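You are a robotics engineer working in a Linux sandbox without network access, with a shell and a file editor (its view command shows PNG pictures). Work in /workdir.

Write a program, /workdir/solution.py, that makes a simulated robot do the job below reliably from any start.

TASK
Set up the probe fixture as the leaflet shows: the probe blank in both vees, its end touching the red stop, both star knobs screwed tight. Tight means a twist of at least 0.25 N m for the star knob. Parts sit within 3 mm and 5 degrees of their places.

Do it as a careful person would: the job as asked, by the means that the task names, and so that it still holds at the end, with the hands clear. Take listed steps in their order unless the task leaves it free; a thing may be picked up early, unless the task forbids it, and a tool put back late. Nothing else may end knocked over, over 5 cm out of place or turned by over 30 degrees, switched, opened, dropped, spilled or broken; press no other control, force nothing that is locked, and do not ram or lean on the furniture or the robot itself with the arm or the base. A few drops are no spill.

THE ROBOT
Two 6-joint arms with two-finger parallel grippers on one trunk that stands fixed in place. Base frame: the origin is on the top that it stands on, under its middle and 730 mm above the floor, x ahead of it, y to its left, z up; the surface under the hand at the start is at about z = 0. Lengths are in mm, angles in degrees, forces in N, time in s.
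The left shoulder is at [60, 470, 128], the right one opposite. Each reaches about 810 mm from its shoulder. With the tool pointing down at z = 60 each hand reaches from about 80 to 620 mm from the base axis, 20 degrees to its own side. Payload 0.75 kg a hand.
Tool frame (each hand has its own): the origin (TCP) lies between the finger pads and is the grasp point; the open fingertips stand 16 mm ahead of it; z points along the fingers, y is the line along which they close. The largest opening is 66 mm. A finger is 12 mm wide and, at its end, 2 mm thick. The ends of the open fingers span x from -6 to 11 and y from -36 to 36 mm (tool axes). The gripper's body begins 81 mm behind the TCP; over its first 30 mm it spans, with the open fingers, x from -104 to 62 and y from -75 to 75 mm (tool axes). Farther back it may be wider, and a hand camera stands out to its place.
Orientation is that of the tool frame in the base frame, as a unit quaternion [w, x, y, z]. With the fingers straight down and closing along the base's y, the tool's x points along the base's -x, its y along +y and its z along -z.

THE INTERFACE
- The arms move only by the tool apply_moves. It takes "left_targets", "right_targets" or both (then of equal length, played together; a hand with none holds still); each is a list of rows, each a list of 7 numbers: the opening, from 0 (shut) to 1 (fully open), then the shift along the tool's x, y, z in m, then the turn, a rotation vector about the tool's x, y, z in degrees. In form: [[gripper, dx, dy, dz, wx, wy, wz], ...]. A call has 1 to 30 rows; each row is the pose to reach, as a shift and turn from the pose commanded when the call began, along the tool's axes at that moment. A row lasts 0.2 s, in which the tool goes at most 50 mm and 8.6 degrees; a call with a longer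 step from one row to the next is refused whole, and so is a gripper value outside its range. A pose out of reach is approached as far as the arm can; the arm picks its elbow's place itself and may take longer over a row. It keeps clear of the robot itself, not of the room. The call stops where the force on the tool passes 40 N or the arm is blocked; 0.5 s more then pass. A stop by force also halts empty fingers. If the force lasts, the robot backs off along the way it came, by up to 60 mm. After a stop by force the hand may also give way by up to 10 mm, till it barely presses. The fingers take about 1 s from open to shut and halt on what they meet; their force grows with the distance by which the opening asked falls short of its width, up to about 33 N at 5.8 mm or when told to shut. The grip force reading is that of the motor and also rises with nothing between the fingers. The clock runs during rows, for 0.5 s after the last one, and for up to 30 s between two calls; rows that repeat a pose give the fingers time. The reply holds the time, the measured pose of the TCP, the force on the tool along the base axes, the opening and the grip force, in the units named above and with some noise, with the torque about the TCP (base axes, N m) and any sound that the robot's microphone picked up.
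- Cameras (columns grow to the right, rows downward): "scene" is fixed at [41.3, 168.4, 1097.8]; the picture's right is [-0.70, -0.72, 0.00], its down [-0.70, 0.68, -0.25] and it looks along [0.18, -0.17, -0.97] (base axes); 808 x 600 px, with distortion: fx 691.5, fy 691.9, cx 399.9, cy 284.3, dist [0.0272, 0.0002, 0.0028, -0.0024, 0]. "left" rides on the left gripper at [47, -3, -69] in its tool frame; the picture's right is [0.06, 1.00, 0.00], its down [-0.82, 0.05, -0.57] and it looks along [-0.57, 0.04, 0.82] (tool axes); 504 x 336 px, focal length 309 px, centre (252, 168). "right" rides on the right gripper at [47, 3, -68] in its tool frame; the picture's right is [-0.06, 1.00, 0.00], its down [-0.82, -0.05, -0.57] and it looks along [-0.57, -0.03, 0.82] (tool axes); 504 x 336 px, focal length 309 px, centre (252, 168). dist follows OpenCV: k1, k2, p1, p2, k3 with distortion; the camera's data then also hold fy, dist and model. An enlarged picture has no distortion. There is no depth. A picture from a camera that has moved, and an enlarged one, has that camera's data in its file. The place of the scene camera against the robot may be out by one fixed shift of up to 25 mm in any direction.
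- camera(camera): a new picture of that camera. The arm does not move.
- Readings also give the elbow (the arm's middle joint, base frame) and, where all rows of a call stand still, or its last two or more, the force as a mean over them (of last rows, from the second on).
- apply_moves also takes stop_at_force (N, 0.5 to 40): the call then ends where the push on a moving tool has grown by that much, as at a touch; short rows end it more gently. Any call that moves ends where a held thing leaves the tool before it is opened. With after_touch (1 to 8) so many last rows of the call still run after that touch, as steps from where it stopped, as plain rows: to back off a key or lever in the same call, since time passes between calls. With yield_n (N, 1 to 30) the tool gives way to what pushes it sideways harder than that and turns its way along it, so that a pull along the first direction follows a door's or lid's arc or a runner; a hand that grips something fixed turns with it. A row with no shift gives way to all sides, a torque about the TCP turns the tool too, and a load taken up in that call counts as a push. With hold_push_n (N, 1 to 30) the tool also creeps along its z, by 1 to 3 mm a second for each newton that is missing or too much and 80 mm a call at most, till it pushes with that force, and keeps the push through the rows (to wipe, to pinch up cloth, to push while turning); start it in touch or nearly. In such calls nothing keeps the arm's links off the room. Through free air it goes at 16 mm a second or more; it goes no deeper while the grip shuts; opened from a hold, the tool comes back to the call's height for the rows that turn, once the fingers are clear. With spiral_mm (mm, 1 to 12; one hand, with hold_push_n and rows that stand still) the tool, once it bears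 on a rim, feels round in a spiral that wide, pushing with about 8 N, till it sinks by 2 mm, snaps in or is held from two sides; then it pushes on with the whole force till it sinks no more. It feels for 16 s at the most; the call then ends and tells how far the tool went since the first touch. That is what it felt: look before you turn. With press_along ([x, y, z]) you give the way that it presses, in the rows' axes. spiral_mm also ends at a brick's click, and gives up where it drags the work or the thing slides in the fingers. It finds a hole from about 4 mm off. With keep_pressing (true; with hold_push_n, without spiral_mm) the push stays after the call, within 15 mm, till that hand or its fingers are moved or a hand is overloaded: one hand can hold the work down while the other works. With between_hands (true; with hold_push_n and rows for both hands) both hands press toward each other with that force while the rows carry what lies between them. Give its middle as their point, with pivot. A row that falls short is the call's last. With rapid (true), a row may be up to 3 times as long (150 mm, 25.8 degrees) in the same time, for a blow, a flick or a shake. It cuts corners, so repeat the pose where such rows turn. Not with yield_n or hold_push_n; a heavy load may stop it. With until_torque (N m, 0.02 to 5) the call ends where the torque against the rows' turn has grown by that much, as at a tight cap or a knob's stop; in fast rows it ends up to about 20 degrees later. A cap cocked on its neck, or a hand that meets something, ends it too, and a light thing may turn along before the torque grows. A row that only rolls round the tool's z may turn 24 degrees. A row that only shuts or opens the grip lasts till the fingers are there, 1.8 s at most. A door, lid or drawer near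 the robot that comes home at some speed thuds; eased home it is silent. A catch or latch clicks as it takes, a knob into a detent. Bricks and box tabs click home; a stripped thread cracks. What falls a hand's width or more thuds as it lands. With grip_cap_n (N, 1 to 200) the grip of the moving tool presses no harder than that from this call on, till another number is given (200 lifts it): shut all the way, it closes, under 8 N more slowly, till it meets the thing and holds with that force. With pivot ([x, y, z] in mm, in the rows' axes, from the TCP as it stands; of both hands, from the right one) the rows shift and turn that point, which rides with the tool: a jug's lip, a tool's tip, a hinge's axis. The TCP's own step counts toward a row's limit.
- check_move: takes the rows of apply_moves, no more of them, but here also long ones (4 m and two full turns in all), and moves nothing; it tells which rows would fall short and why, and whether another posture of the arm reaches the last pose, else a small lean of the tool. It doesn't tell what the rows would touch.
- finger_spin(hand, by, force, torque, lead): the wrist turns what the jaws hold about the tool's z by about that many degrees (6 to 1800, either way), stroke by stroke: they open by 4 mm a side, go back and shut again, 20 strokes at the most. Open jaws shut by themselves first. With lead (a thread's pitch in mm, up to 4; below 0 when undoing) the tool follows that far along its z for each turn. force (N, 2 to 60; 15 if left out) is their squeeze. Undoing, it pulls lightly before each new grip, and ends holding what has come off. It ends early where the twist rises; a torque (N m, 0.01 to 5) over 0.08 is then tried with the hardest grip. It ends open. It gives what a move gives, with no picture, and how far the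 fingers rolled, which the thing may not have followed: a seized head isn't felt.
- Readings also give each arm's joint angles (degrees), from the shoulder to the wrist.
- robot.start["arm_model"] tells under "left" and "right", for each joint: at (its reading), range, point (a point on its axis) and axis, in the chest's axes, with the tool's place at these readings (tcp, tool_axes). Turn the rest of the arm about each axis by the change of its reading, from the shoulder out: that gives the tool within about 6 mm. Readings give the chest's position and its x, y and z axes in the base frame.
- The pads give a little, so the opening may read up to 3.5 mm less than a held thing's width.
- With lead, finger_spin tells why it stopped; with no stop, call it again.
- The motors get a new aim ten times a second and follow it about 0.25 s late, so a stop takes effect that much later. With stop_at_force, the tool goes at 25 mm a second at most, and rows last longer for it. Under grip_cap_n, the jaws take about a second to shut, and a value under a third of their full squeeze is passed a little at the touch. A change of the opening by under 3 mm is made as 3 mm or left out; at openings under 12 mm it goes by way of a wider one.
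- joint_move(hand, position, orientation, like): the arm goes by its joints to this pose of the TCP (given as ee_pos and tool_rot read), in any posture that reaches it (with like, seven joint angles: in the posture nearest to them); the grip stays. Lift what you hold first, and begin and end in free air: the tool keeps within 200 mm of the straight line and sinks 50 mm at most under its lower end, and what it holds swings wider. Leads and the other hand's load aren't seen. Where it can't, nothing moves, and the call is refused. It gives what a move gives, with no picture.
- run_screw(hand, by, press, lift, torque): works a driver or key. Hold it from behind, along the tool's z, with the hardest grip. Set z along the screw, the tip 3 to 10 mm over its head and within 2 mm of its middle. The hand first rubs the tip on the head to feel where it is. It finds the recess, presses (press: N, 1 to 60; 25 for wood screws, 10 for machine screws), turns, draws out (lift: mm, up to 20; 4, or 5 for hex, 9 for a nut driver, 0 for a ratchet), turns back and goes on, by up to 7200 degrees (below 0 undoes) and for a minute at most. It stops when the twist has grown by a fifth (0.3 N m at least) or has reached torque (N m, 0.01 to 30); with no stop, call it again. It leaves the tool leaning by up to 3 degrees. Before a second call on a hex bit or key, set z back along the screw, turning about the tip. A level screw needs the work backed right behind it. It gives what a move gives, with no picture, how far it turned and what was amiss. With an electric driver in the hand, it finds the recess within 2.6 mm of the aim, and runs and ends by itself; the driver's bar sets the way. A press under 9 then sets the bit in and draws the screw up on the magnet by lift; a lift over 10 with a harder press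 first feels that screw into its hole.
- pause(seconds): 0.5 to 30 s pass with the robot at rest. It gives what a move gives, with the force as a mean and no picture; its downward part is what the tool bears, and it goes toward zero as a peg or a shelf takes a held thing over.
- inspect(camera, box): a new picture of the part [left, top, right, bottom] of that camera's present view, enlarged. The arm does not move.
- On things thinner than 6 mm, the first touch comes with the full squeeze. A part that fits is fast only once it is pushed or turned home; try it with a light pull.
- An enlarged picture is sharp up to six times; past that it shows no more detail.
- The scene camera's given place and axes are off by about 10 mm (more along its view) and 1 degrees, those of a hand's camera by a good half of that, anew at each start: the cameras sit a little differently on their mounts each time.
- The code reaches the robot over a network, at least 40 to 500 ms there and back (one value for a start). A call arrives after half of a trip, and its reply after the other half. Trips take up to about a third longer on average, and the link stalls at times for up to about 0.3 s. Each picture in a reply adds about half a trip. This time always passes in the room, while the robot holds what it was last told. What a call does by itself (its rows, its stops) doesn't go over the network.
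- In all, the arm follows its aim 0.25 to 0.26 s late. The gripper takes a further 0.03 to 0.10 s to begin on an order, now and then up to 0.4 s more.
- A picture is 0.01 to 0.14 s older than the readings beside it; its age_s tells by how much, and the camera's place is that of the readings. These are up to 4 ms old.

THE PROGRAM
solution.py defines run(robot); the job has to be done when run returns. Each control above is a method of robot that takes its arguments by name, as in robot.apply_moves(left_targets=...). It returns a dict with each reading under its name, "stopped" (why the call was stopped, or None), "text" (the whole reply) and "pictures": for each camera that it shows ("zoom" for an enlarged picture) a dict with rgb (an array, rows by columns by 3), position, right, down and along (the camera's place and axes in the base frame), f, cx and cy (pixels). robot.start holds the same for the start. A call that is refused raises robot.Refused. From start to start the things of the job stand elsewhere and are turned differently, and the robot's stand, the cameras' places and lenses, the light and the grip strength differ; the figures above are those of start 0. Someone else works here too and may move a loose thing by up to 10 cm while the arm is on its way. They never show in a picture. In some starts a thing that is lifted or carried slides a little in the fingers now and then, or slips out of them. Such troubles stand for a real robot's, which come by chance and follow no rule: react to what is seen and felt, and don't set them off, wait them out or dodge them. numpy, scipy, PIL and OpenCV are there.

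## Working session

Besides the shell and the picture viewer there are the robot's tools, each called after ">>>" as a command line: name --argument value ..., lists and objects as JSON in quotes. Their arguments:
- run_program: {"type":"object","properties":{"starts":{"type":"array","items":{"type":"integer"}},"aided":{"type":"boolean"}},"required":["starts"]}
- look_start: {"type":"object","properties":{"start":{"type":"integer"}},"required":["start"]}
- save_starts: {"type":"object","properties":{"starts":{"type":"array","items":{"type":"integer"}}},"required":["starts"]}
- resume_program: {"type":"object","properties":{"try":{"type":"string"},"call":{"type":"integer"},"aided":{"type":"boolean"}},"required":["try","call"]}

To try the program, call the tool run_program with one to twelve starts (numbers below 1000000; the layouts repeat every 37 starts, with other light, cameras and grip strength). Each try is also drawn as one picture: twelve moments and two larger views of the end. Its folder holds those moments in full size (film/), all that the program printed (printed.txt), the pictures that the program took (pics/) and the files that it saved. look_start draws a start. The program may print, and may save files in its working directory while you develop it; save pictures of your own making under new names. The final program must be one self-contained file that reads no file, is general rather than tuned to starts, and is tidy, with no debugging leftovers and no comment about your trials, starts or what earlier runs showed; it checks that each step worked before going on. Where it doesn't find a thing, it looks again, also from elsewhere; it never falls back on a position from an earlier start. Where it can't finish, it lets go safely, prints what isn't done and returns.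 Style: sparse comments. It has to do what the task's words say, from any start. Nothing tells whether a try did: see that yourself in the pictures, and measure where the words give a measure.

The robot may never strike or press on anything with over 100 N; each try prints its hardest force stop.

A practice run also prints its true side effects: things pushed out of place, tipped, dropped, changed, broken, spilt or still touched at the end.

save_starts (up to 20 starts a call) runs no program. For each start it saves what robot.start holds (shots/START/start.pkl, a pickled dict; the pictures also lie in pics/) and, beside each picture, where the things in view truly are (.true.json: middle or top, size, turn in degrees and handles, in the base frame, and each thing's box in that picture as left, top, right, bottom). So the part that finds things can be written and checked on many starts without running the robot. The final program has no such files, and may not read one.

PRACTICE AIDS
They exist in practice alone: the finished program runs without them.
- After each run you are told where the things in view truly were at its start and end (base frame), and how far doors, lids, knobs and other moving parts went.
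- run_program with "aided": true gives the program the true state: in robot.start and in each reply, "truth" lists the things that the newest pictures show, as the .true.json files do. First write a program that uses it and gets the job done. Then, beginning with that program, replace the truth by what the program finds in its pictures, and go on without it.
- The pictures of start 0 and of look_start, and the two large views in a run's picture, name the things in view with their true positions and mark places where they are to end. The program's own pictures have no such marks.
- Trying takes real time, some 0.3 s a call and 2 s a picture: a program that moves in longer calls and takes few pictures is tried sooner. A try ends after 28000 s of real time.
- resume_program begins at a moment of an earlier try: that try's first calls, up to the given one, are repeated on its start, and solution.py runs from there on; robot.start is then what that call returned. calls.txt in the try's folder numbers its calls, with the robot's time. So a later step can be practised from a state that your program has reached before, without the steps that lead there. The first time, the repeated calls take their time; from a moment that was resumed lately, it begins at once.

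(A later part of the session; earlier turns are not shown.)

```bash
cd /workdir; cat src/a_base.py src/g_arm.py src/dev.py
```

```text
import contextlib
import copy
import functools
import time  #D

import cv2
import numpy as np
from scipy import ndimage
from scipy.spatial.transform import Rotation

UP = np.array([0.0, 0.0, 1.0])


def unit(v):
    v = np.asarray(v, float)
    return v / np.linalg.norm(v)


def rot(v):
    """Matrix of a rotation vector in degrees."""
    return cv2.Rodrigues(np.radians(np.asarray(v, float)))[0]


def rotvec(R):
    return Rotation.from_matrix(R).as_rotvec(degrees=True)


def frame(R=None, p=(0, 0, 0)):
    T = np.eye(4)
    if R is not None:
        T[:3, :3] = R
    T[:3, 3] = p
    return T


def inv(T):
    return frame(T[:3, :3].T, -T[:3, :3].T @ T[:3, 3])


def nudged(T, d, about):
    """A pose turned about a point by d[:3] and shifted by d[3:]."""
    R = rot(d[:3])
    return frame(R, about - R @ about + d[3:]) @ T


def apply(T, pts):
    return np.asarray(pts, float) @ T[:3, :3].T + T[:3, 3]


def shifted(T, d):
    T = np.array(T)
    T[..., :3, 3] += d
    return T


def heading(deg):
    return np.array([np.cos(np.radians(deg)), np.sin(np.radians(deg)), 0.0])


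def azimuth(v):
    return np.degrees(np.arctan2(v[1], v[0]))


def wrap(a):
    return (a + 180) % 360 - 180


def angle_between(a, b):
    return np.degrees(np.arccos(np.clip(unit(a) @ unit(b), -1, 1)))


def tool_axes(yaw, lean=0.0):
    """Fingers down with the camera looking toward yaw; lean swings the fingertips that way."""
    return rot([0, 0, yaw]) @ rot([0, 180 - lean, 0])


class Chain:
    """Kinematics of one arm: waist, shoulder, elbow, forearm roll, wrist pitch, wrist roll."""

    def __init__(self, model, chest):
        keep = [0, 1, 3, 4, 5, 6]
        pts = np.array(model["point"])[keep]
        self.shoulder = pts[1] + chest
        self.upper = np.linalg.norm(pts[2] - pts[1])
        self.fore = np.linalg.norm(pts[4] - pts[2])
        self.hand = np.linalg.norm(np.array(model["tcp"]) - pts[4])
        self.range = np.array(model["range"])[keep]
        d, out = pts[2] - pts[1], heading(azimuth(pts[4] - pts[1]))
        self.crook = np.degrees(np.arctan2(d @ out, d[2])) - model["at"][1]

    def links(self, q):
        """Joint origins, joint axes and the tool frame."""
        Rw = rot([0, 0, q[0]])
        side = Rw[:, 1]
        elbow = self.shoulder + Rw @ rot([0, q[1] + self.crook, 0]) @ UP * self.upper
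        Rf = Rw @ rot([0, q[1] + q[2], 0])
        wrist = elbow + Rf[:, 2] * self.fore
        Rr = Rf @ rot([0, 0, q[3]])
        Rt = Rr @ rot([0, q[4], 0]) @ rot([0, 0, q[5]])
        origins = np.array([self.shoulder, self.shoulder, elbow, wrist, wrist, wrist])
        axes = np.array([UP, side, side, Rf[:, 2], Rr[:, 1], Rt[:, 2]])
        return origins, axes, frame(Rt, wrist + Rt[:, 2] * self.hand)

    def forward(self, q):
        return self.links(q)[2]

    def inverse(self, T):
        """Elbow-up joint angles of one pose or many; out of reach the arm is stretched."""
        w = T[..., :3, 3] - T[..., :3, 2] * self.hand - self.shoulder
        c = np.clip(((w * w).sum(-1) - self.upper ** 2 - self.fore ** 2) / (2 * self.upper * self.fore), -1, 1)
        waist, bend = np.arctan2(w[..., 1], w[..., 0]), np.arccos(c)
        lean = np.arctan2(np.hypot(w[..., 0], w[..., 1]), w[..., 2]) - np.arctan2(self.fore * np.sin(bend), self.upper + self.fore * c)
        cw, sw, cp, sp = np.cos(waist), np.sin(waist), np.cos(lean + bend), np.sin(lean + bend)
        M = np.stack([cp * cw, cp * sw, -sp, -sw, cw, 0 * cw, sp * cw, sp * sw, cp], -1).reshape(*np.shape(c), 3, 3) @ T[..., :3, :3]
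        q = np.stack([waist, lean, bend, np.arctan2(M[..., 1, 2], M[..., 0, 2]), np.arccos(np.clip(M[..., 2, 2], -1, 1)),
                      np.arctan2(M[..., 2, 1], -M[..., 2, 0])], -1)
        return np.degrees(q) + [0, -self.crook, self.crook, 0, 0, 0]

    def margin(self, q):
        """Degrees to the nearest joint limit or singular posture."""
        limits = np.minimum(q - self.range[:, 0], self.range[:, 1] - q).min(-1)
        return np.minimum.reduce([limits, q[..., 2] - self.crook - 14, q[..., 4] - 12, 100 - np.abs(q[..., 3])])

    def overhang(self, q):
        """How far the upper arm swings out sideways behind the shoulder."""
        back = -self.upper * np.sin(np.radians(q[..., 1]))
        return -back * np.sin(np.radians(q[..., 0])) * np.sign(self.shoulder[1])


def read_pose(reply, side):
    w, x, y, z = reply[side + "_tool_rot"]
    return frame(Rotation.from_quat([x, y, z, w]).as_matrix(), reply[side + "_ee_pos"])


class Mishap(Exception):
    """A step went wrong in a way that looking again may mend."""


class OutOfReach(Mishap):
    """The arm did not get to a pose."""


class Friction:
    """How far an arm's joints trail their command; offsets and the dead bands' sizes are learnt on the way."""

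    NOISE = 0.12

    def __init__(self, rig):
        self.rig, self.learnt, self.doubt = rig, np.zeros(12), np.diag([0.3] * 6 + [0.12] * 6) ** 2

    def model(self, q, way):
        load = self.rig.weight_torques(q)
        middle = np.array([0, 0.19 + 0.17 * load[0], 0.4, 0, 0.02 + 0.45 * load[3], 0])
        drag = -way * np.array([0.135, 0.465 + 0.095 * abs(load[0]), 0.45, 0.14, 0.2, 0.2])
        return middle + drag, np.hstack([np.eye(6), np.diag(drag)])

    def lead(self, q, way):
        """The command at which the joints stop at q when they come that way."""
        lag, slopes = self.model(q, way)
        return q - lag - slopes @ self.learnt

    def unsettle(self, spread):
        self.doubt[:6, :6] += np.eye(6) * np.square(spread)

    def learn(self, q, way, error):
        H = self.model(q, way)[1][way != 0]
        S = H @ self.doubt @ H.T + self.NOISE ** 2 * np.eye(len(H))
        gain, most = self.doubt @ H.T @ np.linalg.inv(S), 2.5 * np.sqrt(np.diag(S))
        self.learnt += gain @ np.clip(error[way != 0], -most, most)
        self.doubt -= gain @ H @ self.doubt


class Arm:
    """One arm, steered in true poses; its commands lead the joints by their friction."""

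    IDLE = np.array([0.06, 0.06, 0.09, 0.2, 0.2, 0.2])
    NEW_LOAD = np.array([0, 0.15, 0.08, 0, 0.08, 0])

    def __init__(self, robot, side):
        self.robot, self.side = robot, side
        self.rig = Rig(robot.start, side)
        self.chain, self.sign = self.rig.chain, 1 if side == "left" else -1
        self.grip, self.held = 1.0, None
        self.take(robot.start)
        self.aim, self.friction = self.q, Friction(self.rig)

    def take(self, reply):
        self.reply = reply
        self.q = self.chain.inverse(read_pose(reply, self.side))
        self.width = reply[self.side + "_width"]

    @property
    def pose(self):
        return self.rig.true_pose(self.q)

    def rebase(self):
        """After a stop the robot's command is unknown; a move by the joints sets it anew."""
        self.aim = self.friction.lead(self.q, np.zeros(6))
        T = self.chain.forward(self.aim)
        x, y, z, w = Rotation.from_matrix(T[:3, :3]).as_quat().tolist()
        try:
            self.take(self.robot.joint_move(hand=self.side, position=T[:3, 3].tolist(), orientation=[w, x, y, z],
                                            like=list(self.reply[self.side + "_joint angles"])))
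            self.friction.unsettle(0.06)
        except self.robot.Refused:
            log('REBASE refused')  #D
            self.friction.unsettle(1.0)

    def rows(self, poses):
        back = inv(self.chain.forward(self.aim))
        return {self.side + "_targets": [[self.grip, *(D[:3, 3] / 1000).tolist(), *rotvec(D[:3, :3]).tolist()] for D in back @ poses]}

    def send(self, aims):
        for k in range(0, len(aims), 30):
            some = aims[k:k + 30]
            self.take(self.robot.apply_moves(**self.rows(np.array([self.chain.forward(q) for q in some]))))
            self.aim = some[-1]
            if self.reply["stopped"] or "short by" in self.reply["text"]:
                stop = self.reply["stopped"]
                log('SHORT', [l for l in self.reply['text'].split('\n') if 'short by' in l][:1], self.q, self.reply[self.side + '_ft_force'])  #D
                self.rebase()
                raise Mishap(f"the {self.side} arm was stopped: {stop}") if stop else OutOfReach(f"the {self.side} arm fell short")

    def check_reach(self, T):
        """Asks the robot whether it gets to a pose nearby without meeting itself."""
        rows = self.rows(self.chain.forward(self.friction.lead(self.rig.joints_for(T), np.zeros(6)))[None])
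        if "fall short" in self.robot.check_move(**rows)["text"]:
            raise OutOfReach(f"the {self.side} arm would fall short")

    def steps(self, a, b, pace):
        """Rows from one joint vector to another, at most pace millimetres each."""
        n = 1
        while True:
            rows = np.linspace(a, b, n + 1)
            poses = [self.chain.forward(q) for q in rows]
            moves = [inv(A) @ B for A, B in zip(poses, poses[1:])]
            over = max(max(np.linalg.norm(D[:3, 3]) / pace, np.linalg.norm(rotvec(D[:3, :3])) / 8.3) for D in moves)
            if over <= 1:
                return list(rows[1:])
            n = max(n + 1, int(n * over))

    def follow(self, path, pace=45.0, rest=1, free=True):
        """Moves through joint vectors; the first row takes up the slack, and moves in free air teach the friction."""
        ways = [np.sign(b - a) * (np.abs(b - a) > self.IDLE) for a, b in zip([self.q, *path], path)]
        rows = self.steps(self.aim, self.friction.lead(self.q, ways[0]), 45)
        for q, way in zip(path, ways):
            rows += self.steps(rows[-1], self.friction.lead(q, way), pace)
        self.friction.unsettle(0.05 * min(np.abs(path[-1] - self.q).max() / 30, 1) ** 0.5)
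        self.send(rows + rows[-1:] * rest)
        note('move', side=self.side, target=path[-1], q=self.q, aim=self.aim, way=ways[-1], free=free and rest, bias=self.friction.learnt.copy(), held=self.held and self.held.kind.name, load=self.rig.weight_torques(self.q))  #D
        if free and rest:
            self.friction.learn(path[-1], ways[-1], self.q - path[-1])

    def straight(self, T, start=None):
        start = self.pose if start is None else start
        d, turn = T[:3, 3] - start[:3, 3], rotvec(T[:3, :3] @ start[:3, :3].T)
        n = int(np.linalg.norm(d) / 25) + 1
        return [self.rig.joints_for(frame(rot(turn * k / n) @ start[:3, :3], start[:3, 3] + d * k / n)) for k in range(1, n + 1)]

    def slide(self, T, pace=20.0, free=True):
        self.follow(self.straight(T), pace, 1, free)

    def place(self, T, point=FINGERTIP, pace=6.0, free=True):
        """A short move that puts a point of the tool where T has it; wrist joints that are near enough stay."""
        q = self.rig.joints_for(T)
        q[3:] = np.where(np.abs(q - self.q) < self.IDLE, self.q, q)[3:]
        origins, axes, _ = self.chain.links(q)
        J = np.radians(np.cross(axes[:3], apply(T, point) - origins[:3])).T
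        q[:3] += np.linalg.solve(J.T @ J + 0.01 * np.eye(3), J.T @ (apply(T, point) - apply(self.rig.true_pose(q), point)))
        self.follow([q], pace, 1, free)
        return apply(self.pose, point) - apply(T, point)

    def hold(self, load):
        self.held = load
        self.friction.unsettle(self.NEW_LOAD)

    def open_to(self, width):
        self.grip = float(np.clip(width / FULL_WIDTH, 0, 1))
        self.send([self.aim] * 2)

    def look(self, point=None, span=60.0):
        """A picture, enlarged about a point to that many millimetres of height if one is given."""
        if point is None:
            return View(self.rig, self.robot.camera(camera=self.side)["pictures"][self.side], self.width)
        c = apply(inv(self.rig.camera_pose(self.q)), point)
        half = np.clip(span / 2 * LENS / max(c[2], 1), 28, 168) * np.array([1.5, 1])
        middle = np.clip(c[:2] / max(c[2], 1) * LENS + [252, 168], half, [504, 336] - half)
        box = np.round([*(middle - half), *(middle + half)]).astype(int).tolist()
        return View(self.rig, self.robot.inspect(camera=self.side, box=box)["pictures"]["zoom"], self.width)
import pickle as _pk, sys as _sys
np.set_printoptions(suppress=True,linewidth=250,precision=2)
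_R=None
class Rec:
    def __init__(s, robot):
        global _R; _R=s
        s.r=robot; s.start=robot.start; s.Refused=robot.Refused; s.n=0; s.t=0; s.truth={}; s.mis=[]
        s.f=open('log.pkl','wb'); s.txt=open('log.txt','w'); s.put('start',{},robot.start)
    def put(s,name,kw,r):
        s.t=r.get('time_s',s.t)
        for t in r.get('truth',[]): s.truth[t['name'],tuple(t['centre'])]=(s.n,t)
        d={k:v for k,v in r.items() if k not in('pictures','truth')}
        d['true']=[(t['name'],t['centre'],t.get('tilt'),t.get('yaw')) for t in r.get('truth',[])] if r.get('pictures') else []
        d['pictures']={c:{a:(cv2.imencode('.png',b)[1] if a=='rgb' else b) for a,b in p.items()} for c,p in r.get('pictures',{}).items()}
        _pk.dump((s.n,name,kw,d),s.f); s.f.flush()
        if r.get('sound') or 'sound' in r.get('text',''): log('SOUND',[l for l in r['text'].split('\n') if 'sound' in l])
    def __getattr__(s,name):
        def call(**kw):
            s.n+=1
            r=getattr(s.r,name)(**kw); s.put(name,kw,r); return r
        return call
def note(name,**kw):
    if _R: _pk.dump((_R.n,'note:'+name,kw,{}),_R.f)
def log(*a):
    if not _R: return print(*a)
    print('%d|%.0f'%(_R.n,_R.t),*a,file=_R.txt,flush=True)
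    if a[0]=='MISHAP': _R.mis.append('%d %s'%(_R.n,str(a[1])[:60]))
def note_fit(kind,T,views,terrain,prior):
    import zlib
    note('fit',where=_sys._getframe(1).f_code.co_name,kind=kind.name,T=T,prior=prior,
         views=[dict(n=v.n,T=v.T,mat=v.rig.mat,hidden=zlib.compress(np.packbits(v.hidden).tobytes(),1)) for v in views],
         height=zlib.compress(terrain.height.tobytes(),1),floor=zlib.compress(terrain.floor.tobytes(),1))
def truth_gap(scene,part):
    pl=[t for n,t in _R.truth.values() if t['name']=='tooling plate'] if _R else []
    if not pl: return ''
    G=scene.plate.T@inv(frame(rot([0,0,pl[-1]['yaw']]),[*pl[-1]['centre'][:2],0]))
    d=[np.linalg.norm(apply(G,t['centre'])-part.centre) for n,t in _R.truth.values() if part.kind.name.split()[-1] in t['name']]
    return 'T%.0f'%min(d or [999])
def finish():
    import resource
    print('t %.0f cpu %.0f MB %d'%(_R.t,time.process_time(),resource.getrusage(0).ru_maxrss/1024),_R.mis[:6])
```

```bash
cd /workdir; cat src/h_motion.py src/e_parts.py
```

```text
FINGER_HULL = np.array([(x0 + (x1 - x0) * u, y, z)
                        for x0, x1, y0, y1, z in ((-1.6, 8.4, 0, 1.6, 16), (-3, 9.2, 0.4, 3.4, 12), (-5.2, 10.4, 1, 6, 6), (-8, 12, 1.8, 9.6, -2),
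                                                  (-11.7, 14, 2.8, 14, -12), (-16, 16.4, 4, 19.5, -24), (-22, 20, 5, 27, -40), (-32, 32, 6, 42, -60))
                        for u in np.linspace(0, 1, 5) for y in (y0, (y0 + y1) / 2, y1)])
BODY_HULL = np.array([(x, y, -81) for x in np.linspace(-104, 62, 9) for y in np.linspace(-75, 75, 8)]
                     + [(x, y, -125) for x in (-104, -20, 66) for y in (-75, 0, 75)]
                     + [(x, y, z) for x, z in ((34, -72), (60, -60)) for y in (-22, 0, 22)]
                     + [(x, y, -220) for x in (-55, 55) for y in (-55, 55)])
SELF_PROBES = np.array([(0, 38, -42), (0, -38, -42), (0, 0, -120)], float)
SIGHT_LINE = unit([-0.36, 0, 0.93])
WALL_ROOM, LEEWAY = 68.0, (14, 11, 8, 6)


def elbow_room(arm, poses):
    """Roughly how far the gripper is from where the robot stops to spare its own base and mast."""
    X = SELF_PROBES @ np.swapaxes(poses[..., :3, :3], -1, -2) + poses[..., None, :3, 3]
    d = X - arm.chain.shoulder * [1, 1, 0] - np.minimum(X[..., 2:], [[25], [25], [150]]) * UP
    return np.minimum((np.linalg.norm(d, axis=-1) - [148, 148, 160]).min(-1), np.linalg.norm(X[..., :2], axis=-1).min(-1) - 125)


def posture_cost(arm, poses):
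    """How awkward each pose is for the arm; infinite where it cannot be taken."""
    q = arm.rig.rough_joints(poses)
    margin, overhang, room = arm.chain.margin(q), arm.chain.overhang(q), elbow_room(arm, poses)
    tilt = np.degrees(np.arccos(np.clip(-poses[..., 2, 2], -1, 1)))
    cost = (tilt / 35) ** 2 + 2 * ramp(margin, 16, 3) ** 2 + ramp(overhang, 40, WALL_ROOM) + (q[..., 5] / 400) ** 2 + 3 * ramp(room, 28, -10)
    return np.where((margin > 3) & (overhang < WALL_ROOM) & (tilt < 58) & (room > -10), cost, np.inf)


def crowding_cost(terrain, poses, openings):
    """How near the gripper comes to other things; infinite where it would touch them."""
    R, p = poses[:, :3, :3].transpose(0, 2, 1), poses[:, None, :3, 3]
    half = FINGER_HULL + np.minimum(openings, FULL_WIDTH)[:, None, None] * [0, 0.5, 0]
    F, B = np.concatenate([half, half * [1, -1, 1]], 1) @ R + p, BODY_HULL @ R + p
    tight, near, loose = ((F[..., 2] - terrain.under(F, margin)).min(1) for margin in (0, 2, 6))
    body = (B[..., 2] - terrain.under(B, 12)).min(1)
    cost = 0.6 * ramp(tight, 2.5, 0.5) + 2.5 * (near < 0.1) + 0.8 * (loose < 0.1) + 1.5 * ramp(body, 12, 1)
    return np.where((tight > 0.1) & (body > 1) & (np.abs(B[..., 1]).max(1) < 600), cost, np.inf)


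def retreat(poses):
    """The way up that keeps the open fingers beside the part."""
    y = poses[..., :3, 1]
    way = UP - y * y[..., 2:]
    return way / (np.linalg.norm(way, axis=-1, keepdims=True) + 1e-9)


def approach_cost(terrain, poses, openings):
    return np.maximum(crowding_cost(terrain, poses, openings), crowding_cost(terrain, shifted(poses, 12 * retreat(poses)), openings))


def opening_for(terrain, tool, width):
    """As wide as the room beside the part allows."""
    openings = width + np.array(LEEWAY, float)
    cost = approach_cost(terrain, np.array([tool] * len(LEEWAY)), openings) + 0.3 * np.arange(len(LEEWAY))
    return openings[cost.argmin() if np.isfinite(cost).any() else -1]


def tool_costs(arm, terrain, poses, widths, rise, tried=48):
    """Cost of gripper poses (rows: grasps, columns: likenesses) that are come to from so far above."""
    cost = np.full(poses.shape[:2], np.inf)
    upright = (poses[..., 2, 2] < -0.53) & (np.abs(poses[..., 2, 1]) < 0.62)
    at = poses[upright]
    cost[upright] = posture_cost(arm, at) + 0.3 * posture_cost(arm, shifted(at, UP * rise)) + 12 * at[:, 2, 1] ** 2
    np.put_along_axis(cost, cost.argsort(1)[:, tried:], np.inf, 1)
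    i, j = np.nonzero(np.isfinite(cost))
    for k in range(0, len(i), 200):
        some = i[k:k + 200], j[k:k + 200]
        cost[some] += approach_cost(terrain, poses[some], widths[some[0]] + LEEWAY[-1])
    return cost


class Station:
    """A pose of a part, with each arm's best cost and tool pose there for every grasp."""

    def __init__(self, arms, terrain, part, T, holds, toll=0.0):
        self.T, self.toll = T, toll
        grasps, widths, flaws = holds
        poses = (part.kind.levelled(T) @ part.kind.likenesses)[None] @ grasps[:, None]
        costs = np.array([tool_costs(arm, terrain, poses, widths, 45, 2 if toll else 48) for arm in arms])
        for arm, tool in part.shunned:
            alike = (np.einsum("...ij,ij", poses[..., :3, :3], tool[:3, :3]) > 2.9) & (np.linalg.norm(poses[..., :3, 3] - tool[:3, 3], axis=-1) < 15)
            costs += 6 * alike * np.array([other is arm for other in arms])[:, None, None]
        self.costs = costs.min(2) + flaws / 2
        self.tools = poses[np.arange(len(poses)), costs.argmin(2)]


def relay_stations(arms, terrain, mat, part, holds):
    """Ways to set a part down on the bare mat."""
    kind, stations = part.kind, []
    room = cv2.distanceTransform(np.uint8((terrain.height == 0) & (cv2.blur(mat, (3, 3)) > 0.3)), cv2.DIST_L2, 5) * terrain.CELL
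    X = terrain.grid()[::5, ::5].reshape(-1, 3)
    X = X[(X[:, 0] > 110) & (X[:, 0] < 520) & (np.abs(X[:, 1]) < 400) & (room[terrain.cells(X)] > min(kind.shape.radius, 30) + 8)]
    tolls = 3 + 2 * ramp(room[terrain.cells(X)], kind.shape.radius + 40, kind.shape.radius)
    for k in spaced(X, -tolls - np.abs(X[:, 1]) / 400 - np.abs(X[:, 0] - 280) / 800, 60, 10):
        for R, risk in zip(kind.rests, kind.risks):
            for yaw in range(0, 1 if kind.round and abs(R[2, 2]) > 0.99 else 180 if kind in (PIN, BLANK) else 360, 45):
                T = frame(rot([0, 0, yaw]) @ R)
                T = shifted(T, X[k] - apply(T, kind.shape.centre) * [1, 1, 0] - kind.lowest(T) * UP)
                if room[terrain.cells(apply(T, kind.shape.corners))].min() > 8:
                    stations.append(Station(arms, terrain, part, T, holds, tolls[k] + risk))
    return stations


def plan_transfer(arms, terrain, mat, part, seat):
    """The first move of the cheapest way to the seat, by way of the mat if need be: arm, grasp, tool pose and goal."""
    holds = part.kind.grasps, part.kind.widths, part.kind.flaws
    stations = [Station(arms, terrain, part, T, holds) for T in (part.T, seat)]
    if (stations[0].costs + stations[1].costs).min() > 8:
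        stations += relay_stations(arms, terrain, mat, part, holds)
    costs = np.array([station.costs.ravel() for station in stations])
    links = np.array([(row + costs).min(1) for row in costs]) + [station.toll for station in stations]
    left = np.where(np.arange(len(stations)) == 1, 0, np.inf)
    for _ in range(3):
        left[2:] = (links + left).min(1)[2:]
    total = links[0] + left
    if not np.isfinite(total.min()):
        raise Mishap(f"no way was found to bring the {part.kind.name} to its place")
    goal = stations[total.argmin()]
    a, grasp = np.unravel_index((stations[0].costs + goal.costs).argmin(), goal.costs.shape)
    log('plan', part.kind.name, arms[a].side, 'cost %.1f' % total.min(), 'tilts %.0f %.0f' % tuple(angle_between(s.tools[a, grasp][:3, 2], -UP) for s in (stations[0], goal)), 'relay' * (goal is not stations[1]), goal.T[:3, 3])  #D
    return arms[a], grasp, stations[0].tools[a, grasp], goal.T


def raised(arm, T, level):
    """The pose with the fingertips lifted to a level, drawn in if that is out of reach."""
    T = shifted(T, UP * max(0, level - apply(T, FINGERTIP)[2]))
    inward = unit((arm.chain.shoulder - T[:3, 3]) * [1, 1, 0])
    while arm.rig.rough_joints(T)[2] - arm.chain.crook < 14:
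        T = shifted(T, 4 * inward)
    return T


def route(arm, terrain, T):
    """Joint vectors that lead the gripper, and what it holds, over everything to T."""
    half = FINGER_HULL[::7] + [0, max(arm.width, arm.grip * FULL_WIDTH) / 2, 0]
    hull = np.vstack([half, half * [1, -1, 1], BODY_HULL] + ([] if arm.held is None else [apply(arm.held.T, arm.held.kind.shape.skin[::17])]))
    start, best = arm.pose, (-np.inf,)
    for level, detour in ((0, 0), (70, 0), (100, 0), (125, 0), (150, 0), (190, 0), (125, 1), (190, 1)):
        a, b = raised(arm, start, level), raised(arm, T, level)
        stops = [arm.rig.joints_for(a), arm.rig.joints_for(b)]
        if detour:
            stops.insert(1, np.r_[(stops[0][0] + stops[1][0]) / 2, -8, 98, 0, 90, (stops[0][5] + stops[1][5]) / 2])
        line = np.concatenate([np.linspace(p, q, 16) for p, q in zip(stops, stops[1:])])
        poses = np.array([arm.rig.true_pose(q) for q in line])
        X, room = hull @ poses[:, :3, :3].transpose(0, 2, 1) + poses[:, None, :3, 3], elbow_room(arm, poses)
        slack = min((X[..., 2] - terrain.under(X, 14)).min() - 16, WALL_ROOM + 3 - arm.chain.overhang(line).max(),
                    room.min() - min(room[0], room[-1], 25) + 2, 0)
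        if slack > best[0]:
            best = slack, a, b, stops
        if slack == 0:
            break
    _, a, b, stops = best
    up = arm.straight(a) if np.linalg.norm(a - start) > 3 else []
    down = arm.straight(T, b) if np.linalg.norm(b - T) > 0.1 else []
    return up + stops[1:] + down


def viewpoints(arm, terrain, point, distance, count, taken=(), facing=None):
    """Tool poses that show a point from well separated sides, all roughly facing one way if that is given."""
    axes = np.array([tool_axes(yaw, lean) for yaw in range(0, 360, 15) for lean in (-30, -15, -5, 10, 25, 40)])
    poses = np.tile(np.eye(4), (len(axes), 1, 1))
    poses[:, :3, :3], rays = axes, axes @ SIGHT_LINE
    poses[:, :3, 3] = point - rays * distance - axes @ arm.rig.mount[:3, 3]
    cost = 0.4 * posture_cost(arm, poses) + crowding_cost(terrain, shifted(poses, -22 * UP), np.full(len(poses), FULL_WIDTH))
    P = point - rays * np.arange(25, 90, 4)[:, None, None]
    cost += 3 * (P[..., 2] < terrain.under(P, 6)).any(0) + ((rays[:, 2] + 0.86) / 0.14) ** 2 * 0.3 + np.where(elbow_room(arm, poses) > 22, 0, np.inf)
    if facing is not None:
        cost += 12 * ramp(rays @ facing, 0.35, 0.1)
    q, last, chosen, used = arm.rig.rough_joints(poses), arm.q, [], [unit(point - view.eye) for view in taken]
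    for _ in range(count):
        total = cost + np.abs(q - last).max(1) / 200 + sum(5 * ramp(np.degrees(np.arccos(np.clip(rays @ ray, -1, 1))), 42, 0) for ray in used)
        k = total.argmin()
        if np.isfinite(total[k]):
            chosen.append(poses[k])
            used.append(rays[k])
            last = q[k]
    return chosen


FULL_WIDTH = 66.0
FINGERTIP = np.array([3.4, 0.0, 16.0])


def spun(count):
    return [frame(rot([0, 0, 360 * k / count])) for k in range(count)]


def either_end(length):
    return spun(24) + [frame(rot([0, 180, 0]), [0, 0, length]) @ T for T in spun(24)]


def on_plate(x, y, z, R=None):
    return frame(R, [x, y, PLATE_TOP + z])


def both_ways(*angles):
    return sorted({sign * a for a in angles for sign in (-1, 1)})


class Kind:
    """A kind of part.

    likenesses: motions that leave it as it was. rests: turns in which it stays on a flat top, with the risk of leaving it so.
    holds: rows of the point between the pads, the grip's turn, the width there, and depths behind the fingertips.
    entry: the height over its seat at which its point meets its mate. lift: how high the boards may hold it.
    """

    LEANS = both_ways(0, 10, 20, 30, 40, 45, 50, 60, 75, 90, 105, 120, 130, 135, 140, 150, 165, 180)[1:]

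    def __init__(self, name, side, colour, shape, likenesses, rests, holds, seats, entry, point=(0, 0, 0), lift=0):
        self.name, self.side, self.colour, self.shape, self.seats, self.entry = name, side, colour, shape, seats, entry
        self.likenesses, self.point, self.lift = np.array(likenesses), np.array(point, float), lift
        self.round = len(likenesses) > 2
        self.rests, self.risks = [rot(turn) for turn, _ in rests], [risk for _, risk in rests]
        rows = [(frame(rot(turn), at) @ frame(rot([0, 180 - lean, 0])) @ frame(p=[0, 0, depth] - FINGERTIP), width, 0.3 * k, at)
                for at, turn, width, depths in holds for lean in self.LEANS for k, depth in enumerate(depths)]
        self.grasps, self.widths, self.flaws, self.pinches = (np.array(column, float) for column in zip(*rows))

    def lowest(self, T):
        return apply(T, self.shape.corners)[:, 2].min()

    def levelled(self, T):
        """The same place; a round part that lies is spun until its x axis is level."""
        up = T[2, :3]
        if not self.round or abs(up[2]) > 0.995:
            return T
        return T @ frame(rot([0, 0, azimuth(up) - 90]))

    def rested(self, T, floor):
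        """The nearest way to rest on a floor, if the pose is that but for the error of measuring."""
        ups = np.array([R[2] @ L[:3, :3] for R in self.rests for L in self.likenesses]) @ self.levelled(T)[:3, :3].T
        up = ups[ups[:, 2].argmax()]
        if angle_between(up, UP) > min(7, 130 / self.shape.radius):
            return None
        T = nudged(T, np.r_[np.degrees(np.cross(up, UP)), 0, 0, 0], apply(T, self.shape.centre))
        gap = min((self.lowest(T) - floor - lift for lift in (0, self.lift)), key=abs)
        return shifted(T, -gap * UP) if abs(gap) < 2 + self.shape.radius / 50 else T


UPRIGHT, LYING, INVERTED, ON_SIDE = (0, 0, 0), (90, 0, 0), (180, 0, 0), (0, 90, 0)
ACROSS = [(0, 0, 90), (0, 0, -90)]
SPIGOT = [(3.2, 0), (4, 0.8), (4, 12)]
STUDS, STUD_TOP, STRAP_SEAT, THREAD_START = [(-50, 17), (50, 17)], 52.0, 23.3, 46.0
WASHER_SEAT, KNOB_SEAT = STRAP_SEAT + 11, STRAP_SEAT + 15
BLANK_LENGTH, BLANK_CHAMFER, STOP_RADIUS = 200.0, 0.7, 9.95

PIN = Kind("dowel pin", "left", is_polished, turned([(3.2, 0), (3.95, 0.8), (3.95, 29.2), (3.2, 30)]), either_end(30),
           [(UPRIGHT, 0.5), (LYING, 2)], [((0, 0, 23), UPRIGHT, 8, (4, 2, 0.5, -0.7))],
           [on_plate(x, y, -14) for x, y in HOLES[:4]], 14)
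VEE = Kind("vee block", "left", is_steel,
           block(28.1, [(-26, 22), (-3.45, 22), (0, 18.5), (3.45, 22), (26, 22)], [(-17, 5.05), (17, 5.05)]), spun(2),
           [(UPRIGHT, 0), (ON_SIDE, 0), (LYING, 0.5), (INVERTED, 0)],
           [((0, 0, 13), turn, 28, (5, 2)) for turn in ACROSS] + [((0, 0, 13), UPRIGHT, 52, (5, 2))],
           [on_plate(x, -25, 0) for x in (-50, 50)], 16)
SETTER = Kind("height setter", "right", is_brass, turned([*SPIGOT, (12, 12), (12, 26.7), (6.9, 26.7), (6.9, 34.4)]), spun(24),
              [(UPRIGHT, 1.5), (LYING, 2), (INVERTED, 0)], [((0, 0, 21), UPRIGHT, 24, (4, 2))], [on_plate(*HOLES[4], -12)], 12)
STOP = Kind("end stop", "right", is_red, turned([*SPIGOT, (STOP_RADIUS, 12), (STOP_RADIUS, 42.9), (8.8, 44)]), spun(24),
            [(UPRIGHT, 1.5), (LYING, 2), (INVERTED, 0)], [((0, 0, 30), UPRIGHT, 20, (6, 4, 2))], [on_plate(*HOLES[5], -12)], 12)
POST = Kind("heel post", "right", is_black, turned([*SPIGOT, (7.9, 12), (7.9, 35.3), (2.95, 35.3), (2.95, 42.5), (2.2, 43.3)]), spun(24),
            [(UPRIGHT, 1.5), (LYING, 2)], [((0, 0, 25), UPRIGHT, 16, (6, 4, 2))], [on_plate(x, y, -12) for x, y in HOLES[6:]], 12)
BLANK = Kind("probe blank", "left", is_polished, turned([(2, BLANK_CHAMFER), (2, BLANK_LENGTH - BLANK_CHAMFER)]), either_end(BLANK_LENGTH),
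             [(LYING, 2)], [(BLANK_LENGTH / 2 * UP, UPRIGHT, 4, (4, 1.2))],
             [on_plate(HOLES[5][0] - STOP_RADIUS - BLANK_LENGTH, -25, 21.3, rot(ON_SIDE))], 3, BLANK_LENGTH / 2 * UP, lift=20)
STRAP = Kind("strap clamp", "right", is_blue, block(21.8, [(-44.9, 4.4), (-23, 11), (44.9, 11)], [(4, 4.4), (35.7, 3.8)]), spun(1),
             [(UPRIGHT, 0), (INVERTED, 0), (ON_SIDE, 0), ((0, -90, 0), 0), ((-90, 0, 0), 2)],
             [((0, 4, 6), turn, 22, (3, 1)) for turn in ACROSS] + [((0, 0, 5.5), (turn, 0, 0), 11, (3,)) for turn in (-90, 90)],
             [on_plate(x, y - 4, STRAP_SEAT) for x, y in STUDS], STUD_TOP - STRAP_SEAT, (0, 4, 0))
WASHER = Kind("washer", "right", is_steel, turned([(10.8, 0), (10.8, 4)], [(4.6, 4)]), spun(24),
              [(UPRIGHT, 0)], [((0, 0, 2), UPRIGHT, 22, (3, 1.2, 0))],
              [on_plate(x, y, WASHER_SEAT) for x, y in STUDS], STUD_TOP - WASHER_SEAT, lift=8)
KNOB = Kind("star knob", "right", is_black,
            turned([(8.9, 0), (8.9, 9.5), (14, 9.5, 0.9), (19.9, 12.7, 2.2), (19.9, 22.6, 2.2), (16.4, 25, 1.5)], [(6.6, 25), (4.7, 25), (4.7, 0), (8.8, 0)], 7),
            spun(24), [(UPRIGHT, 0), ((45, 0, 0), 1), (LYING, 4), (INVERTED, 0)], [((0, 0, 18), UPRIGHT, 40, (6, 3))],
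            [on_plate(x, y, THREAD_START) for x, y in STUDS], STUD_TOP - THREAD_START)
STEPS = [PIN, VEE, SETTER, STOP, POST, BLANK, STRAP, WASHER, KNOB]
RINGED = STRAP, WASHER, KNOB


class Part:
    def __init__(self, kind, T, score=0.0, evidence=0.0):
        self.kind, self.T, self.score, self.evidence = kind, T, score, evidence
        self.seat, self.views, self.shunned, self.favour = None, [], [], 0.0

    @property
    def centre(self):
        return apply(self.T, self.kind.shape.centre)
```

```bash
cd /workdir; cat src/i_scene.py; cat src/d_shapes.py
```

```text
SURVEY = [(480, 140, 180, -10), (480, 160, -170, -25), (260, 100, 150, -10), (260, 460, -120, -10), (420, 460, -90, -10), (460, 450, -60, -10),
          (140, 260, -90, -25), (180, 420, 0, -10), (140, 140, 0, -10), (340, 140, 30, -10), (300, 20, 0, -10), (420, 260, 60, -10),
          (460, 300, 90, -10), (260, -20, 90, -25), (180, 140, 90, -10), (380, 380, 150, -10)]
EASIEST_FIRST = [VEE, BLANK, PIN, STOP, SETTER, STRAP, KNOB, POST, WASHER]
LIKELY, SURE = 0.3, 0.42


class Unfinished(Exception):
    """The job cannot be brought to its end."""


class Scene:
    """What the arms have seen of the table, and the ways to see more."""

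    def __init__(self, robot):
        self.arms = [Arm(robot, side) for side in ("left", "right")]
        self.calibration = Calibration([arm.rig for arm in self.arms])
        self.boards, self.plate, self.parts, self.busy = [], None, [], None
        self.random = np.random.default_rng(0)
        self.leaflets = [frame(rot([0, 0, -90]), [455, y, 0]) for y in (-110, 150)]
        self.rebuild()

    def rebuild(self):
        marks = self.boards + [self.plate] * bool(self.plate)
        things = [(shape, mark.T @ T) for mark in marks for shape, T in FURNISHINGS[mark.name]] + [(LEAFLET, T) for T in self.leaflets]
        things += [(shape, frame(p=arm.chain.shoulder * [1, 1, 0])) for arm in self.arms for shape in (ARM_FOOT, ARM_COLUMN)]
        self.bare = Terrain(marks, things + [(POLE, frame())])

    def terrain(self, without=None):
        carried = [arm.held.part for arm in self.arms if arm.held]
        return self.bare.with_parts(part for part in self.parts if part is not without and part not in carried and part.score >= SURE)

    def travel(self, arm, T, rest=2):
        """Moves over the things; the other arm makes room first."""
        if self.busy not in (None, arm):
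            self.park(self.busy)
        self.busy = arm
        arm.follow(route(arm, self.terrain(), T), rest=rest)

    def park(self, arm):
        arm.follow(route(arm, self.terrain(), frame(tool_axes(0), [320, 430 * arm.sign, 220])), rest=0)
        self.busy = None

    def sweep(self, arm, scatter=0):
        """Pictures of an arm's half of the table."""
        views, arm.grip = [], 1.0
        for x, y, yaw, lean in SURVEY:
            dx, dy, turn = self.random.uniform(-scatter, scatter, 3)
            T = frame(tool_axes(yaw * arm.sign + turn, lean), [min(x + dx, 480), min(y + dy, 460) * arm.sign, 195])
            if np.isfinite(posture_cost(arm, T)):
                with contextlib.suppress(Mishap):
                    self.travel(arm, T)
                    views.append(arm.look())
        return views

    def circle(self, arm, point, distance, count, span=None, taken=(), facing=None):
        """Pictures of a point from several sides."""
        views = []
        if not arm.held:
            arm.grip = 1.0
        for T in viewpoints(arm, self.terrain(), point, distance, count, taken, facing):
            with contextlib.suppress(OutOfReach):
                self.travel(arm, T)
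            views.append(arm.look(point, span) if span else arm.look())
        if not views:
            raise Mishap("no place was found to look from")
        return views

    def nearest_arm(self, point):
        reach = [abs(np.linalg.norm((point - arm.chain.shoulder)[:2]) - 300) - 150 * (arm is self.busy) for arm in self.arms]
        return self.arms[int(np.argmin(reach))]

    def find_board(self, arm):
        for scatter in (0, 25, 25):
            views = self.sweep(arm, scatter)
            learn_mat_colour(views)
            board = Landmark(arm.side, BOARD_HALF, BOARD_TOP, is_wood)
            board.search(views, (200, 500), sorted((150 * arm.sign, 450 * arm.sign)), range(-24, 25, 3))
            self.calibration.settle(views, (40, 25, 14, 8, 4, 3), [board])
            log('board', board.place, board.agreement(views))  #D
            if board.agreement(views) > 0.5:
                self.boards.append(board)
                return views
            self.calibration.forget(views)
            arm.rig.set_errors(0 * arm.rig.errors)
        raise Unfinished(f"the {arm.side} board of parts was not found")

    def find_plate(self, views):
        """Finds the plate anew; what is fitted to it moves along."""
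        old, plate, terrain = self.plate, plate_mark(), self.terrain()
        if old is None:
            plate.search(views, (150, 470), (-200, 220), range(0, 180, 4))
        else:
            plate.search(views, old.place[0] + [-120, 120], old.place[1] + [-120, 120], old.place[2] + np.arange(-60, 61, 4))
        self.calibration.settle(views, (20, 10, 6), [plate])
        if old is None:
            shades = []
            for _ in range(2):
                plate.place[2] += 180
                holes = apply(plate.T, np.c_[HOLES, np.full(len(HOLES), PLATE_TOP - 1)])
                shades.append(np.mean(np.concatenate([view.tones(view.project(holes))[view.clear(view.project(holes)), 0] for view in views])))
            plate.place[2] += 180 * (shades[0] < shades[1])
        self.calibration.settle(views, (4, 3, 2), [plate])
        log('plate', plate.place, plate.agreement(views))  #D
        if plate.agreement(views) < 0.4:
            self.calibration.sightings = {key: seen for key, seen in self.calibration.sightings.items() if key[1] is not plate}
            return False
        for part in self.parts:
            if part.seat is not None:
                part.T = plate.T @ inv(old.T) @ part.T
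        self.plate = plate
        self.rebuild()
        return True

    def check_plate(self, arm, view):
        """Ties the arm to the plate by one more picture; tells whether the plate was where it had been."""
        cover = self.terrain().hides
        log('  plate agreement %.2f' % self.plate.agreement([view], cover))  #D
        if self.plate.agreement([view], cover) > 0.45:
            self.calibration.measure([view], 2, [self.plate], cover)
            self.calibration.solve(0.5, 1)
            return True
        for distance in (230, 290):
            views = self.circle(arm, self.plate.T[:3, 3] + PLATE_TOP * UP, distance, 4)
            if self.plate.agreement(views, cover) > 0.6:
                self.calibration.settle(views + [view], (4, 2), [self.plate], cover)
                return False
            if self.find_plate(views):
                return False
        raise Unfinished("the plate was lost from sight")

    def find_fingers(self, arm):
        for point in [self.plate.T[:3, 3]] + [board.T[:3, 3] for board in self.boards if board.name == arm.side] * 2:
            with contextlib.suppress(Mishap):
                views = self.circle(arm, point + PLATE_TOP * UP, 190, 3)
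                self.calibration.settle(views, (4, 2), self.boards + [self.plate], self.terrain().hides)
                shots = views[-1:]
                for width in (36, 10):
                    arm.open_to(width)
                    arm.send([arm.aim])
                    shots.append(arm.look())
                misfit = arm.rig.locate_fingers(shots + [arm.look(apply(arm.pose, FINGERTIP), 30)])
                log('fingers', misfit, (arm.rig.bracket @ inv(arm.rig.mount))[:3, 3])  #D
                if misfit < 0.7:
                    return
        raise Unfinished(f"the {arm.side} camera did not show its fingers clearly")

    def survey(self):
        for arm in self.arms[::-1]:
            arm.rebase()
            with contextlib.suppress(Mishap):
                self.park(arm)
        sweeps = {arm.side: self.find_board(arm) for arm in self.arms}
        views = sweeps["left"] + sweeps["right"]
        for arm in self.arms:
            if self.find_plate(views):
                break
            views += self.sweep(arm, 25)
        if not self.plate:
            raise Unfinished("the plate was not found")
        self.calibration.settle(views, (3, 2), self.boards + [self.plate])
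        self.mat = ground_map(views, is_mat)
        self.leaflets = [find_leaflet(self.bare, ground_map(views, is_paper), self.mat)]
        self.rebuild()
        for arm in self.arms[::-1]:
            self.find_fingers(arm)
        for view in views:
            view.refresh()
        X = self.bare.grid()
        for kind in EASIEST_FIRST:
            half = (X[..., 1] * (1 if kind.side == "left" else -1) > 30) & (self.mat < 0.85) & (self.bare.floor < PLATE_TOP)
            self.spot(kind, sweeps[kind.side], X[half], len(kind.seats))
        for view in views:
            view.gaps = view.plain = None

    def spot(self, kind, views, ground, count):
        """Notes the parts of a kind that some wide pictures suggest."""
        ground = ground[(ground[:, 0] > 50) & (ground[:, 0] < 610) & (np.abs(ground[:, 1]) < 530)]
        found = Search(kind, views, self.terrain(), 0.35).find(ground, 14000)
        known = [part.centre for part in self.parts if part.score >= SURE]
        found = [part for part in found if part.score > LIKELY / 2 and all(np.linalg.norm(part.centre - c) > 7 for c in known)][:count + 2]
        log('spot', kind.name, ' '.join('%s t%.0f s%.2f %s;' % (part.centre.round(), angle_between(part.T[:3, 2], UP), part.score, truth_gap(self, part)) for part in found))  #D
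        for part in found[count:]:
            part.score = min(part.score, SURE - 0.01)
        self.parts += found

    def around(self, point, radius):
        X = self.bare.grid()
        return X[np.linalg.norm((X - point)[..., :2], axis=-1) < radius]

    def examine(self, part):
        """Looks closely at a part; tells whether it is there, and if so leaves it measured."""
        kind, arm = part.kind, self.nearest_arm(part.centre)
        points = apply(part.T, [(0, 0, 25), (0, 0, 174)]) if kind is BLANK else [part.centre]
        views = [view for point in points for view in self.circle(arm, point, 150, 2, min(2 * kind.shape.radius + 40, 120))]
        for more in (True, False):
            search = Search(kind, views, self.terrain(part))
            best = max(search.find(self.around(part.centre, 16), 4000, [part.T]), key=lambda found: found.evidence)
            best = search.judged(fitted(kind, best.T, views, search.terrain))
            log('examine', kind.name, best.centre, 'moved', best.centre - part.centre, 'tilt %.0f score %.2f' % (angle_between(best.T[:3, 2], UP), best.score), truth_gap(self, best))  #D
            note_fit(kind, best.T, views, search.terrain, part.T)  #D
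            if not more or best.score < LIKELY / 2 or best.score > 0.55 and best.T[2, 2] > 0.999:
                break
            views += self.circle(arm, best.centre, 140, 1, min(2 * kind.shape.radius + 30, 120), views)
        twins = [other for other in self.parts if other is not part and np.linalg.norm(other.centre - best.centre) < 7]
        if best.score < SURE or any(other.seat is not None for other in twins):
            return False
        self.parts = [other for other in self.parts if other not in twins or other.kind is not kind]
        part.T, part.score, part.views = best.T, best.score, views
        return True

    def locate(self, kind):
        """A loose part of a kind, measured; the search widens from where one was last seen to the whole table."""
        sweeps = sorted(self.arms, key=lambda arm: arm.side != kind.side) * 2
        for _ in range(30):
            loose = [part for part in self.parts if part.kind is kind and part.seat is None]
            if loose:
                part = max(loose, key=lambda part: part.score + bool(part.views) + part.favour)
                if part.views or self.examine(part):
                    return part
                self.parts.remove(part)
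                if part.score >= SURE:
                    views = self.circle(self.nearest_arm(part.centre), part.centre, 250, 5)
                    self.spot(kind, views, self.around(part.centre, 135), 1)
            elif sweeps:
                self.spot(kind, self.sweep(sweeps.pop(0), 25), self.bare.grid().reshape(-1, 3), 1)
            else:
                break
        raise Unfinished(f"a {kind.name} was not found")


def sphere_points(n):
    z, a = 1 - (2 * np.arange(n) + 1) / n, np.arange(n) * np.pi * (3 - 5 ** 0.5)
    return np.column_stack([np.sqrt(1 - z * z) * np.cos(a), np.sqrt(1 - z * z) * np.sin(a), z]).astype(np.float32)


SIDES = sphere_points(160)


def evenly(weights, count):
    """Indices drawn at even steps through the weights."""
    total = weights.cumsum()
    return np.searchsorted(total, (np.arange(count) + 0.5) / count * total[-1])


def densify(points, spacing):
    """Rows of points with more put in between, so that no step is longer than the spacing."""
    out = [points[:1]]
        n = int(np.ceil(np.linalg.norm(b - a, axis=-1).max() / spacing))
        out.append(np.linspace(a, b, n + 1)[1:])
    return np.concatenate(out)


class Shape:
    """A solid lofted through closed loops of points; marks are circles (centre, radius) on its top or, at height 0, underneath."""

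    def __init__(self, loops, depth, marks=(), creased=True):
        self.depth = depth
        P = densify(loops, 3.0)
        Q = np.roll(P, -1, 1)
        area = np.cross(Q[:-1] - P[1:], Q[1:] - P[:-1]) / 2
        normal = area / (np.linalg.norm(area, axis=-1, keepdims=True) + 1e-9)
        self.skin = ((P[:-1] + P[1:] + Q[:-1] + Q[1:]) / 4).reshape(-1, 3)
        self.area = area.reshape(-1, 3)
        self.corners = np.unique(loops.reshape(-1, 3).round(3), axis=0)
        self.centre = (self.corners.min(0) + self.corners.max(0)) / 2
        self.radius = np.linalg.norm(self.corners - self.centre, axis=1).max()
        self.extremes = np.unique(self.corners[(self.corners @ SIDES[::3].T).argmax(0)], axis=0) - self.centre
        groups = [(P[1:-1], Q[1:-1], normal[:-1], normal[1:]), (P[1:], P[:-1], np.roll(normal, 1, 1), normal)]
        a, b, n1, n2 = (np.concatenate([g[k].reshape(-1, 3) for g in groups]) for k in range(4))
        bend = (n1 * n2).sum(1)
        real = (bend < 0.9999) & (np.linalg.norm(b - a, axis=1) > 0.05)
        pieces = [((a + b)[real] / 2, (b - a)[real], n1[real], n2[real], (bend[real] < 0.87) & creased)]
        for centre, radius in marks:
            (X, t), out = circle(centre, radius, 20), np.tile(UP if centre[2] else -UP, (20, 1))
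            pieces.append((X, t * radius * np.pi / 10, out, out, np.ones(20, bool)))
        self.mid, self.span, self.n1, self.n2, self.sharp = joined(pieces)

    def unhidden(self, X, eye):
        way = (eye - X) / np.linalg.norm(eye - X, axis=1, keepdims=True)
        steps = np.array([1, 2, 3.5, 5.5, 8, 11, 15, 20, 26, 33])[:, None, None]
        return self.depth(X + steps * way).max(0) < 0.1

    def edges(self, eye):
        """Visible edges: midpoints, spans, and whether they are outline, with the outside to the span's right."""
        sight = eye - self.mid
        front1, front2 = (self.n1 * sight).sum(1) > 0, (self.n2 * sight).sum(1) > 0
        pick = np.flatnonzero((front1 != front2) | (self.sharp & front1))
        pick = pick[self.unhidden(self.mid[pick], eye)]
        return self.mid[pick], self.span[pick] * np.where(front2[pick], -1, 1)[:, None], (front1 != front2)[pick]

    def crowns(self):
        """For each side that may be up: points on the faces that look that way."""
        size = np.linalg.norm(self.area, axis=1)
        return np.array([self.skin[evenly(np.maximum(self.area @ side - 0.6 * size, 0) + 1e-6 * size, 13)] for side in SIDES], np.float32)

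    def sketches(self):
        """For each side it may be seen from: edge points, then as many points just along those edges."""
        rows = []
        for side in SIDES:
            X, span, _ = self.edges(self.centre + 250 * side)
            some = evenly(np.linalg.norm(np.cross(span, side), axis=1), 31 if self.radius < 60 else 93)
            rows.append(np.vstack([X[some], X[some] + 0.1 * span[some]]))
        return np.array(rows, np.float32)


def turned(profile, rings=(), lobes=0):
    """Solid of revolution from rows of radius, height and depth of the lobes' hollows."""
    rows = np.array([(*row, 0)[:3] for row in [(0, profile[0][1]), *profile, (0, profile[-1][1])]], float)
    a = np.linspace(0, 2 * np.pi, 8 * lobes or max(28, 2 * int(rows[:, 0].max())), endpoint=False)
    r = rows[:, :1] - rows[:, 2:] * (1 - np.cos(lobes * a)) / 2
    heights = rows[:, 1] + np.arange(len(rows)) * 1e-4

    def depth(X):
        x, y, z = np.moveaxis(X, -1, 0)
        wall = np.interp(z, heights, rows[:, 0])
        if lobes:
            wall = wall - np.interp(z, heights, rows[:, 2]) * (1 - np.cos(lobes * np.arctan2(y, x))) / 2
        return np.minimum(wall - np.hypot(x, y), np.minimum(z - heights[0], heights[-1] - z))

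    loops = np.stack([r * np.cos(a), r * np.sin(a), rows[:, 1:2] + 0 * a], -1)
    return Shape(loops, depth, [(UP * z, radius) for radius, z in rings], not lobes)


def block(width, profile, holes=()):
    """A bar along y whose top follows rows of y and height."""
    ys, tops = np.array(profile, float).T
    counts = np.ceil(np.array([tops.max(), width] * 2) / 3).astype(int)
    square = np.array([(-1, -1), (-1, 1), (1, 1), (1, -1), (-1, -1)], float)
    u, v = np.concatenate([np.linspace(a, b, n, endpoint=False) for a, b, n in zip(square, square[1:], counts)]).T
    stations = [(ys[0], tops[0], 0), *((y, top, 1) for y, top in profile), (ys[-1], tops[-1], 0)]
    loops = np.array([np.column_stack([u * size * width / 2, y + 0 * u, (1 + v * size) * top / 2]) for y, top, size in stations])

    def depth(X):
        x, y, z = np.moveaxis(X, -1, 0)
        return np.minimum.reduce([width / 2 - np.abs(x), y - ys[0], ys[-1] - y, z, np.interp(y, ys, tops) - z])

    return Shape(loops, depth, [(np.array([0, y, z]), radius) for y, radius in holes for z in (0, np.interp(y, ys, tops))])


def match_edges(shape, T, view, reach, cover=None):
    """For each visible edge: how it moves with the pose, how far off (mm) the picture has it, its strength and its length."""
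    X, span, _ = shape.edges(apply(inv(T), view.eye))
    X, span, centre = apply(T, X), span @ T[:3, :3].T, apply(T, shape.centre)
    uv, normal = view.normals(X, span)
    keep = view.clear(uv) & (True if cover is None else ~cover(view.eye, X))
    if keep.sum() < 4:
        return np.zeros((0, 6)), *np.zeros((3, 0))
    X, span, uv, normal = X[keep], span[keep], uv[keep], normal[keep]
    scale = view.scale(X.mean(0))
    offset, strength = view.find_edges(uv, normal, max(1.5, reach * scale))
    length = np.linalg.norm(np.cross(span, unit(X.mean(0) - view.eye)), axis=1)
    return view.slopes(X, normal, centre) / scale, offset / scale, strength, length


def information(*spreads):
    return np.diag(np.array(spreads, float) ** -2)


def fit_pose(shape, T, views, reaches, prior, cover=None):
    """Pulls a pose onto the pictures' edges; prior is the information matrix that holds it where it was."""
    moved = np.zeros(6)
    for reach in reaches:
        H, g = prior.copy(), -prior @ moved
        centre = apply(T, shape.centre)
        for view in views:
            J, r, strength, length = match_edges(shape, T, view, reach, cover)
            noise = max(reach / 3, 0.4 / view.scale(centre), 0.12)
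            w = length * ramp(strength, 0.04, 0.25) * pull(r, noise) * 0.2 / noise ** 2
            H += J.T @ (J * w[:, None])
            g += J.T @ (w * r)
        d = np.linalg.solve(H, g)
        T, moved = nudged(T, d, centre), moved + d
    return T


def support(shape, T, views, cover=None):
    """The share of the edges in sight that the pictures bear out, and the length of those edges."""
    met, total = 0.0, 8.0
    for view in views:
        _, r, strength, length = match_edges(shape, T, view, 0.8, cover)
        tolerance = max(0.45, 1 / view.scale(apply(T, shape.centre)))
        met += length @ (ramp(strength, 0.03, 0.14) * np.exp(-(r / tolerance) ** 2))
        total += length.sum()
    return met / total, total
```

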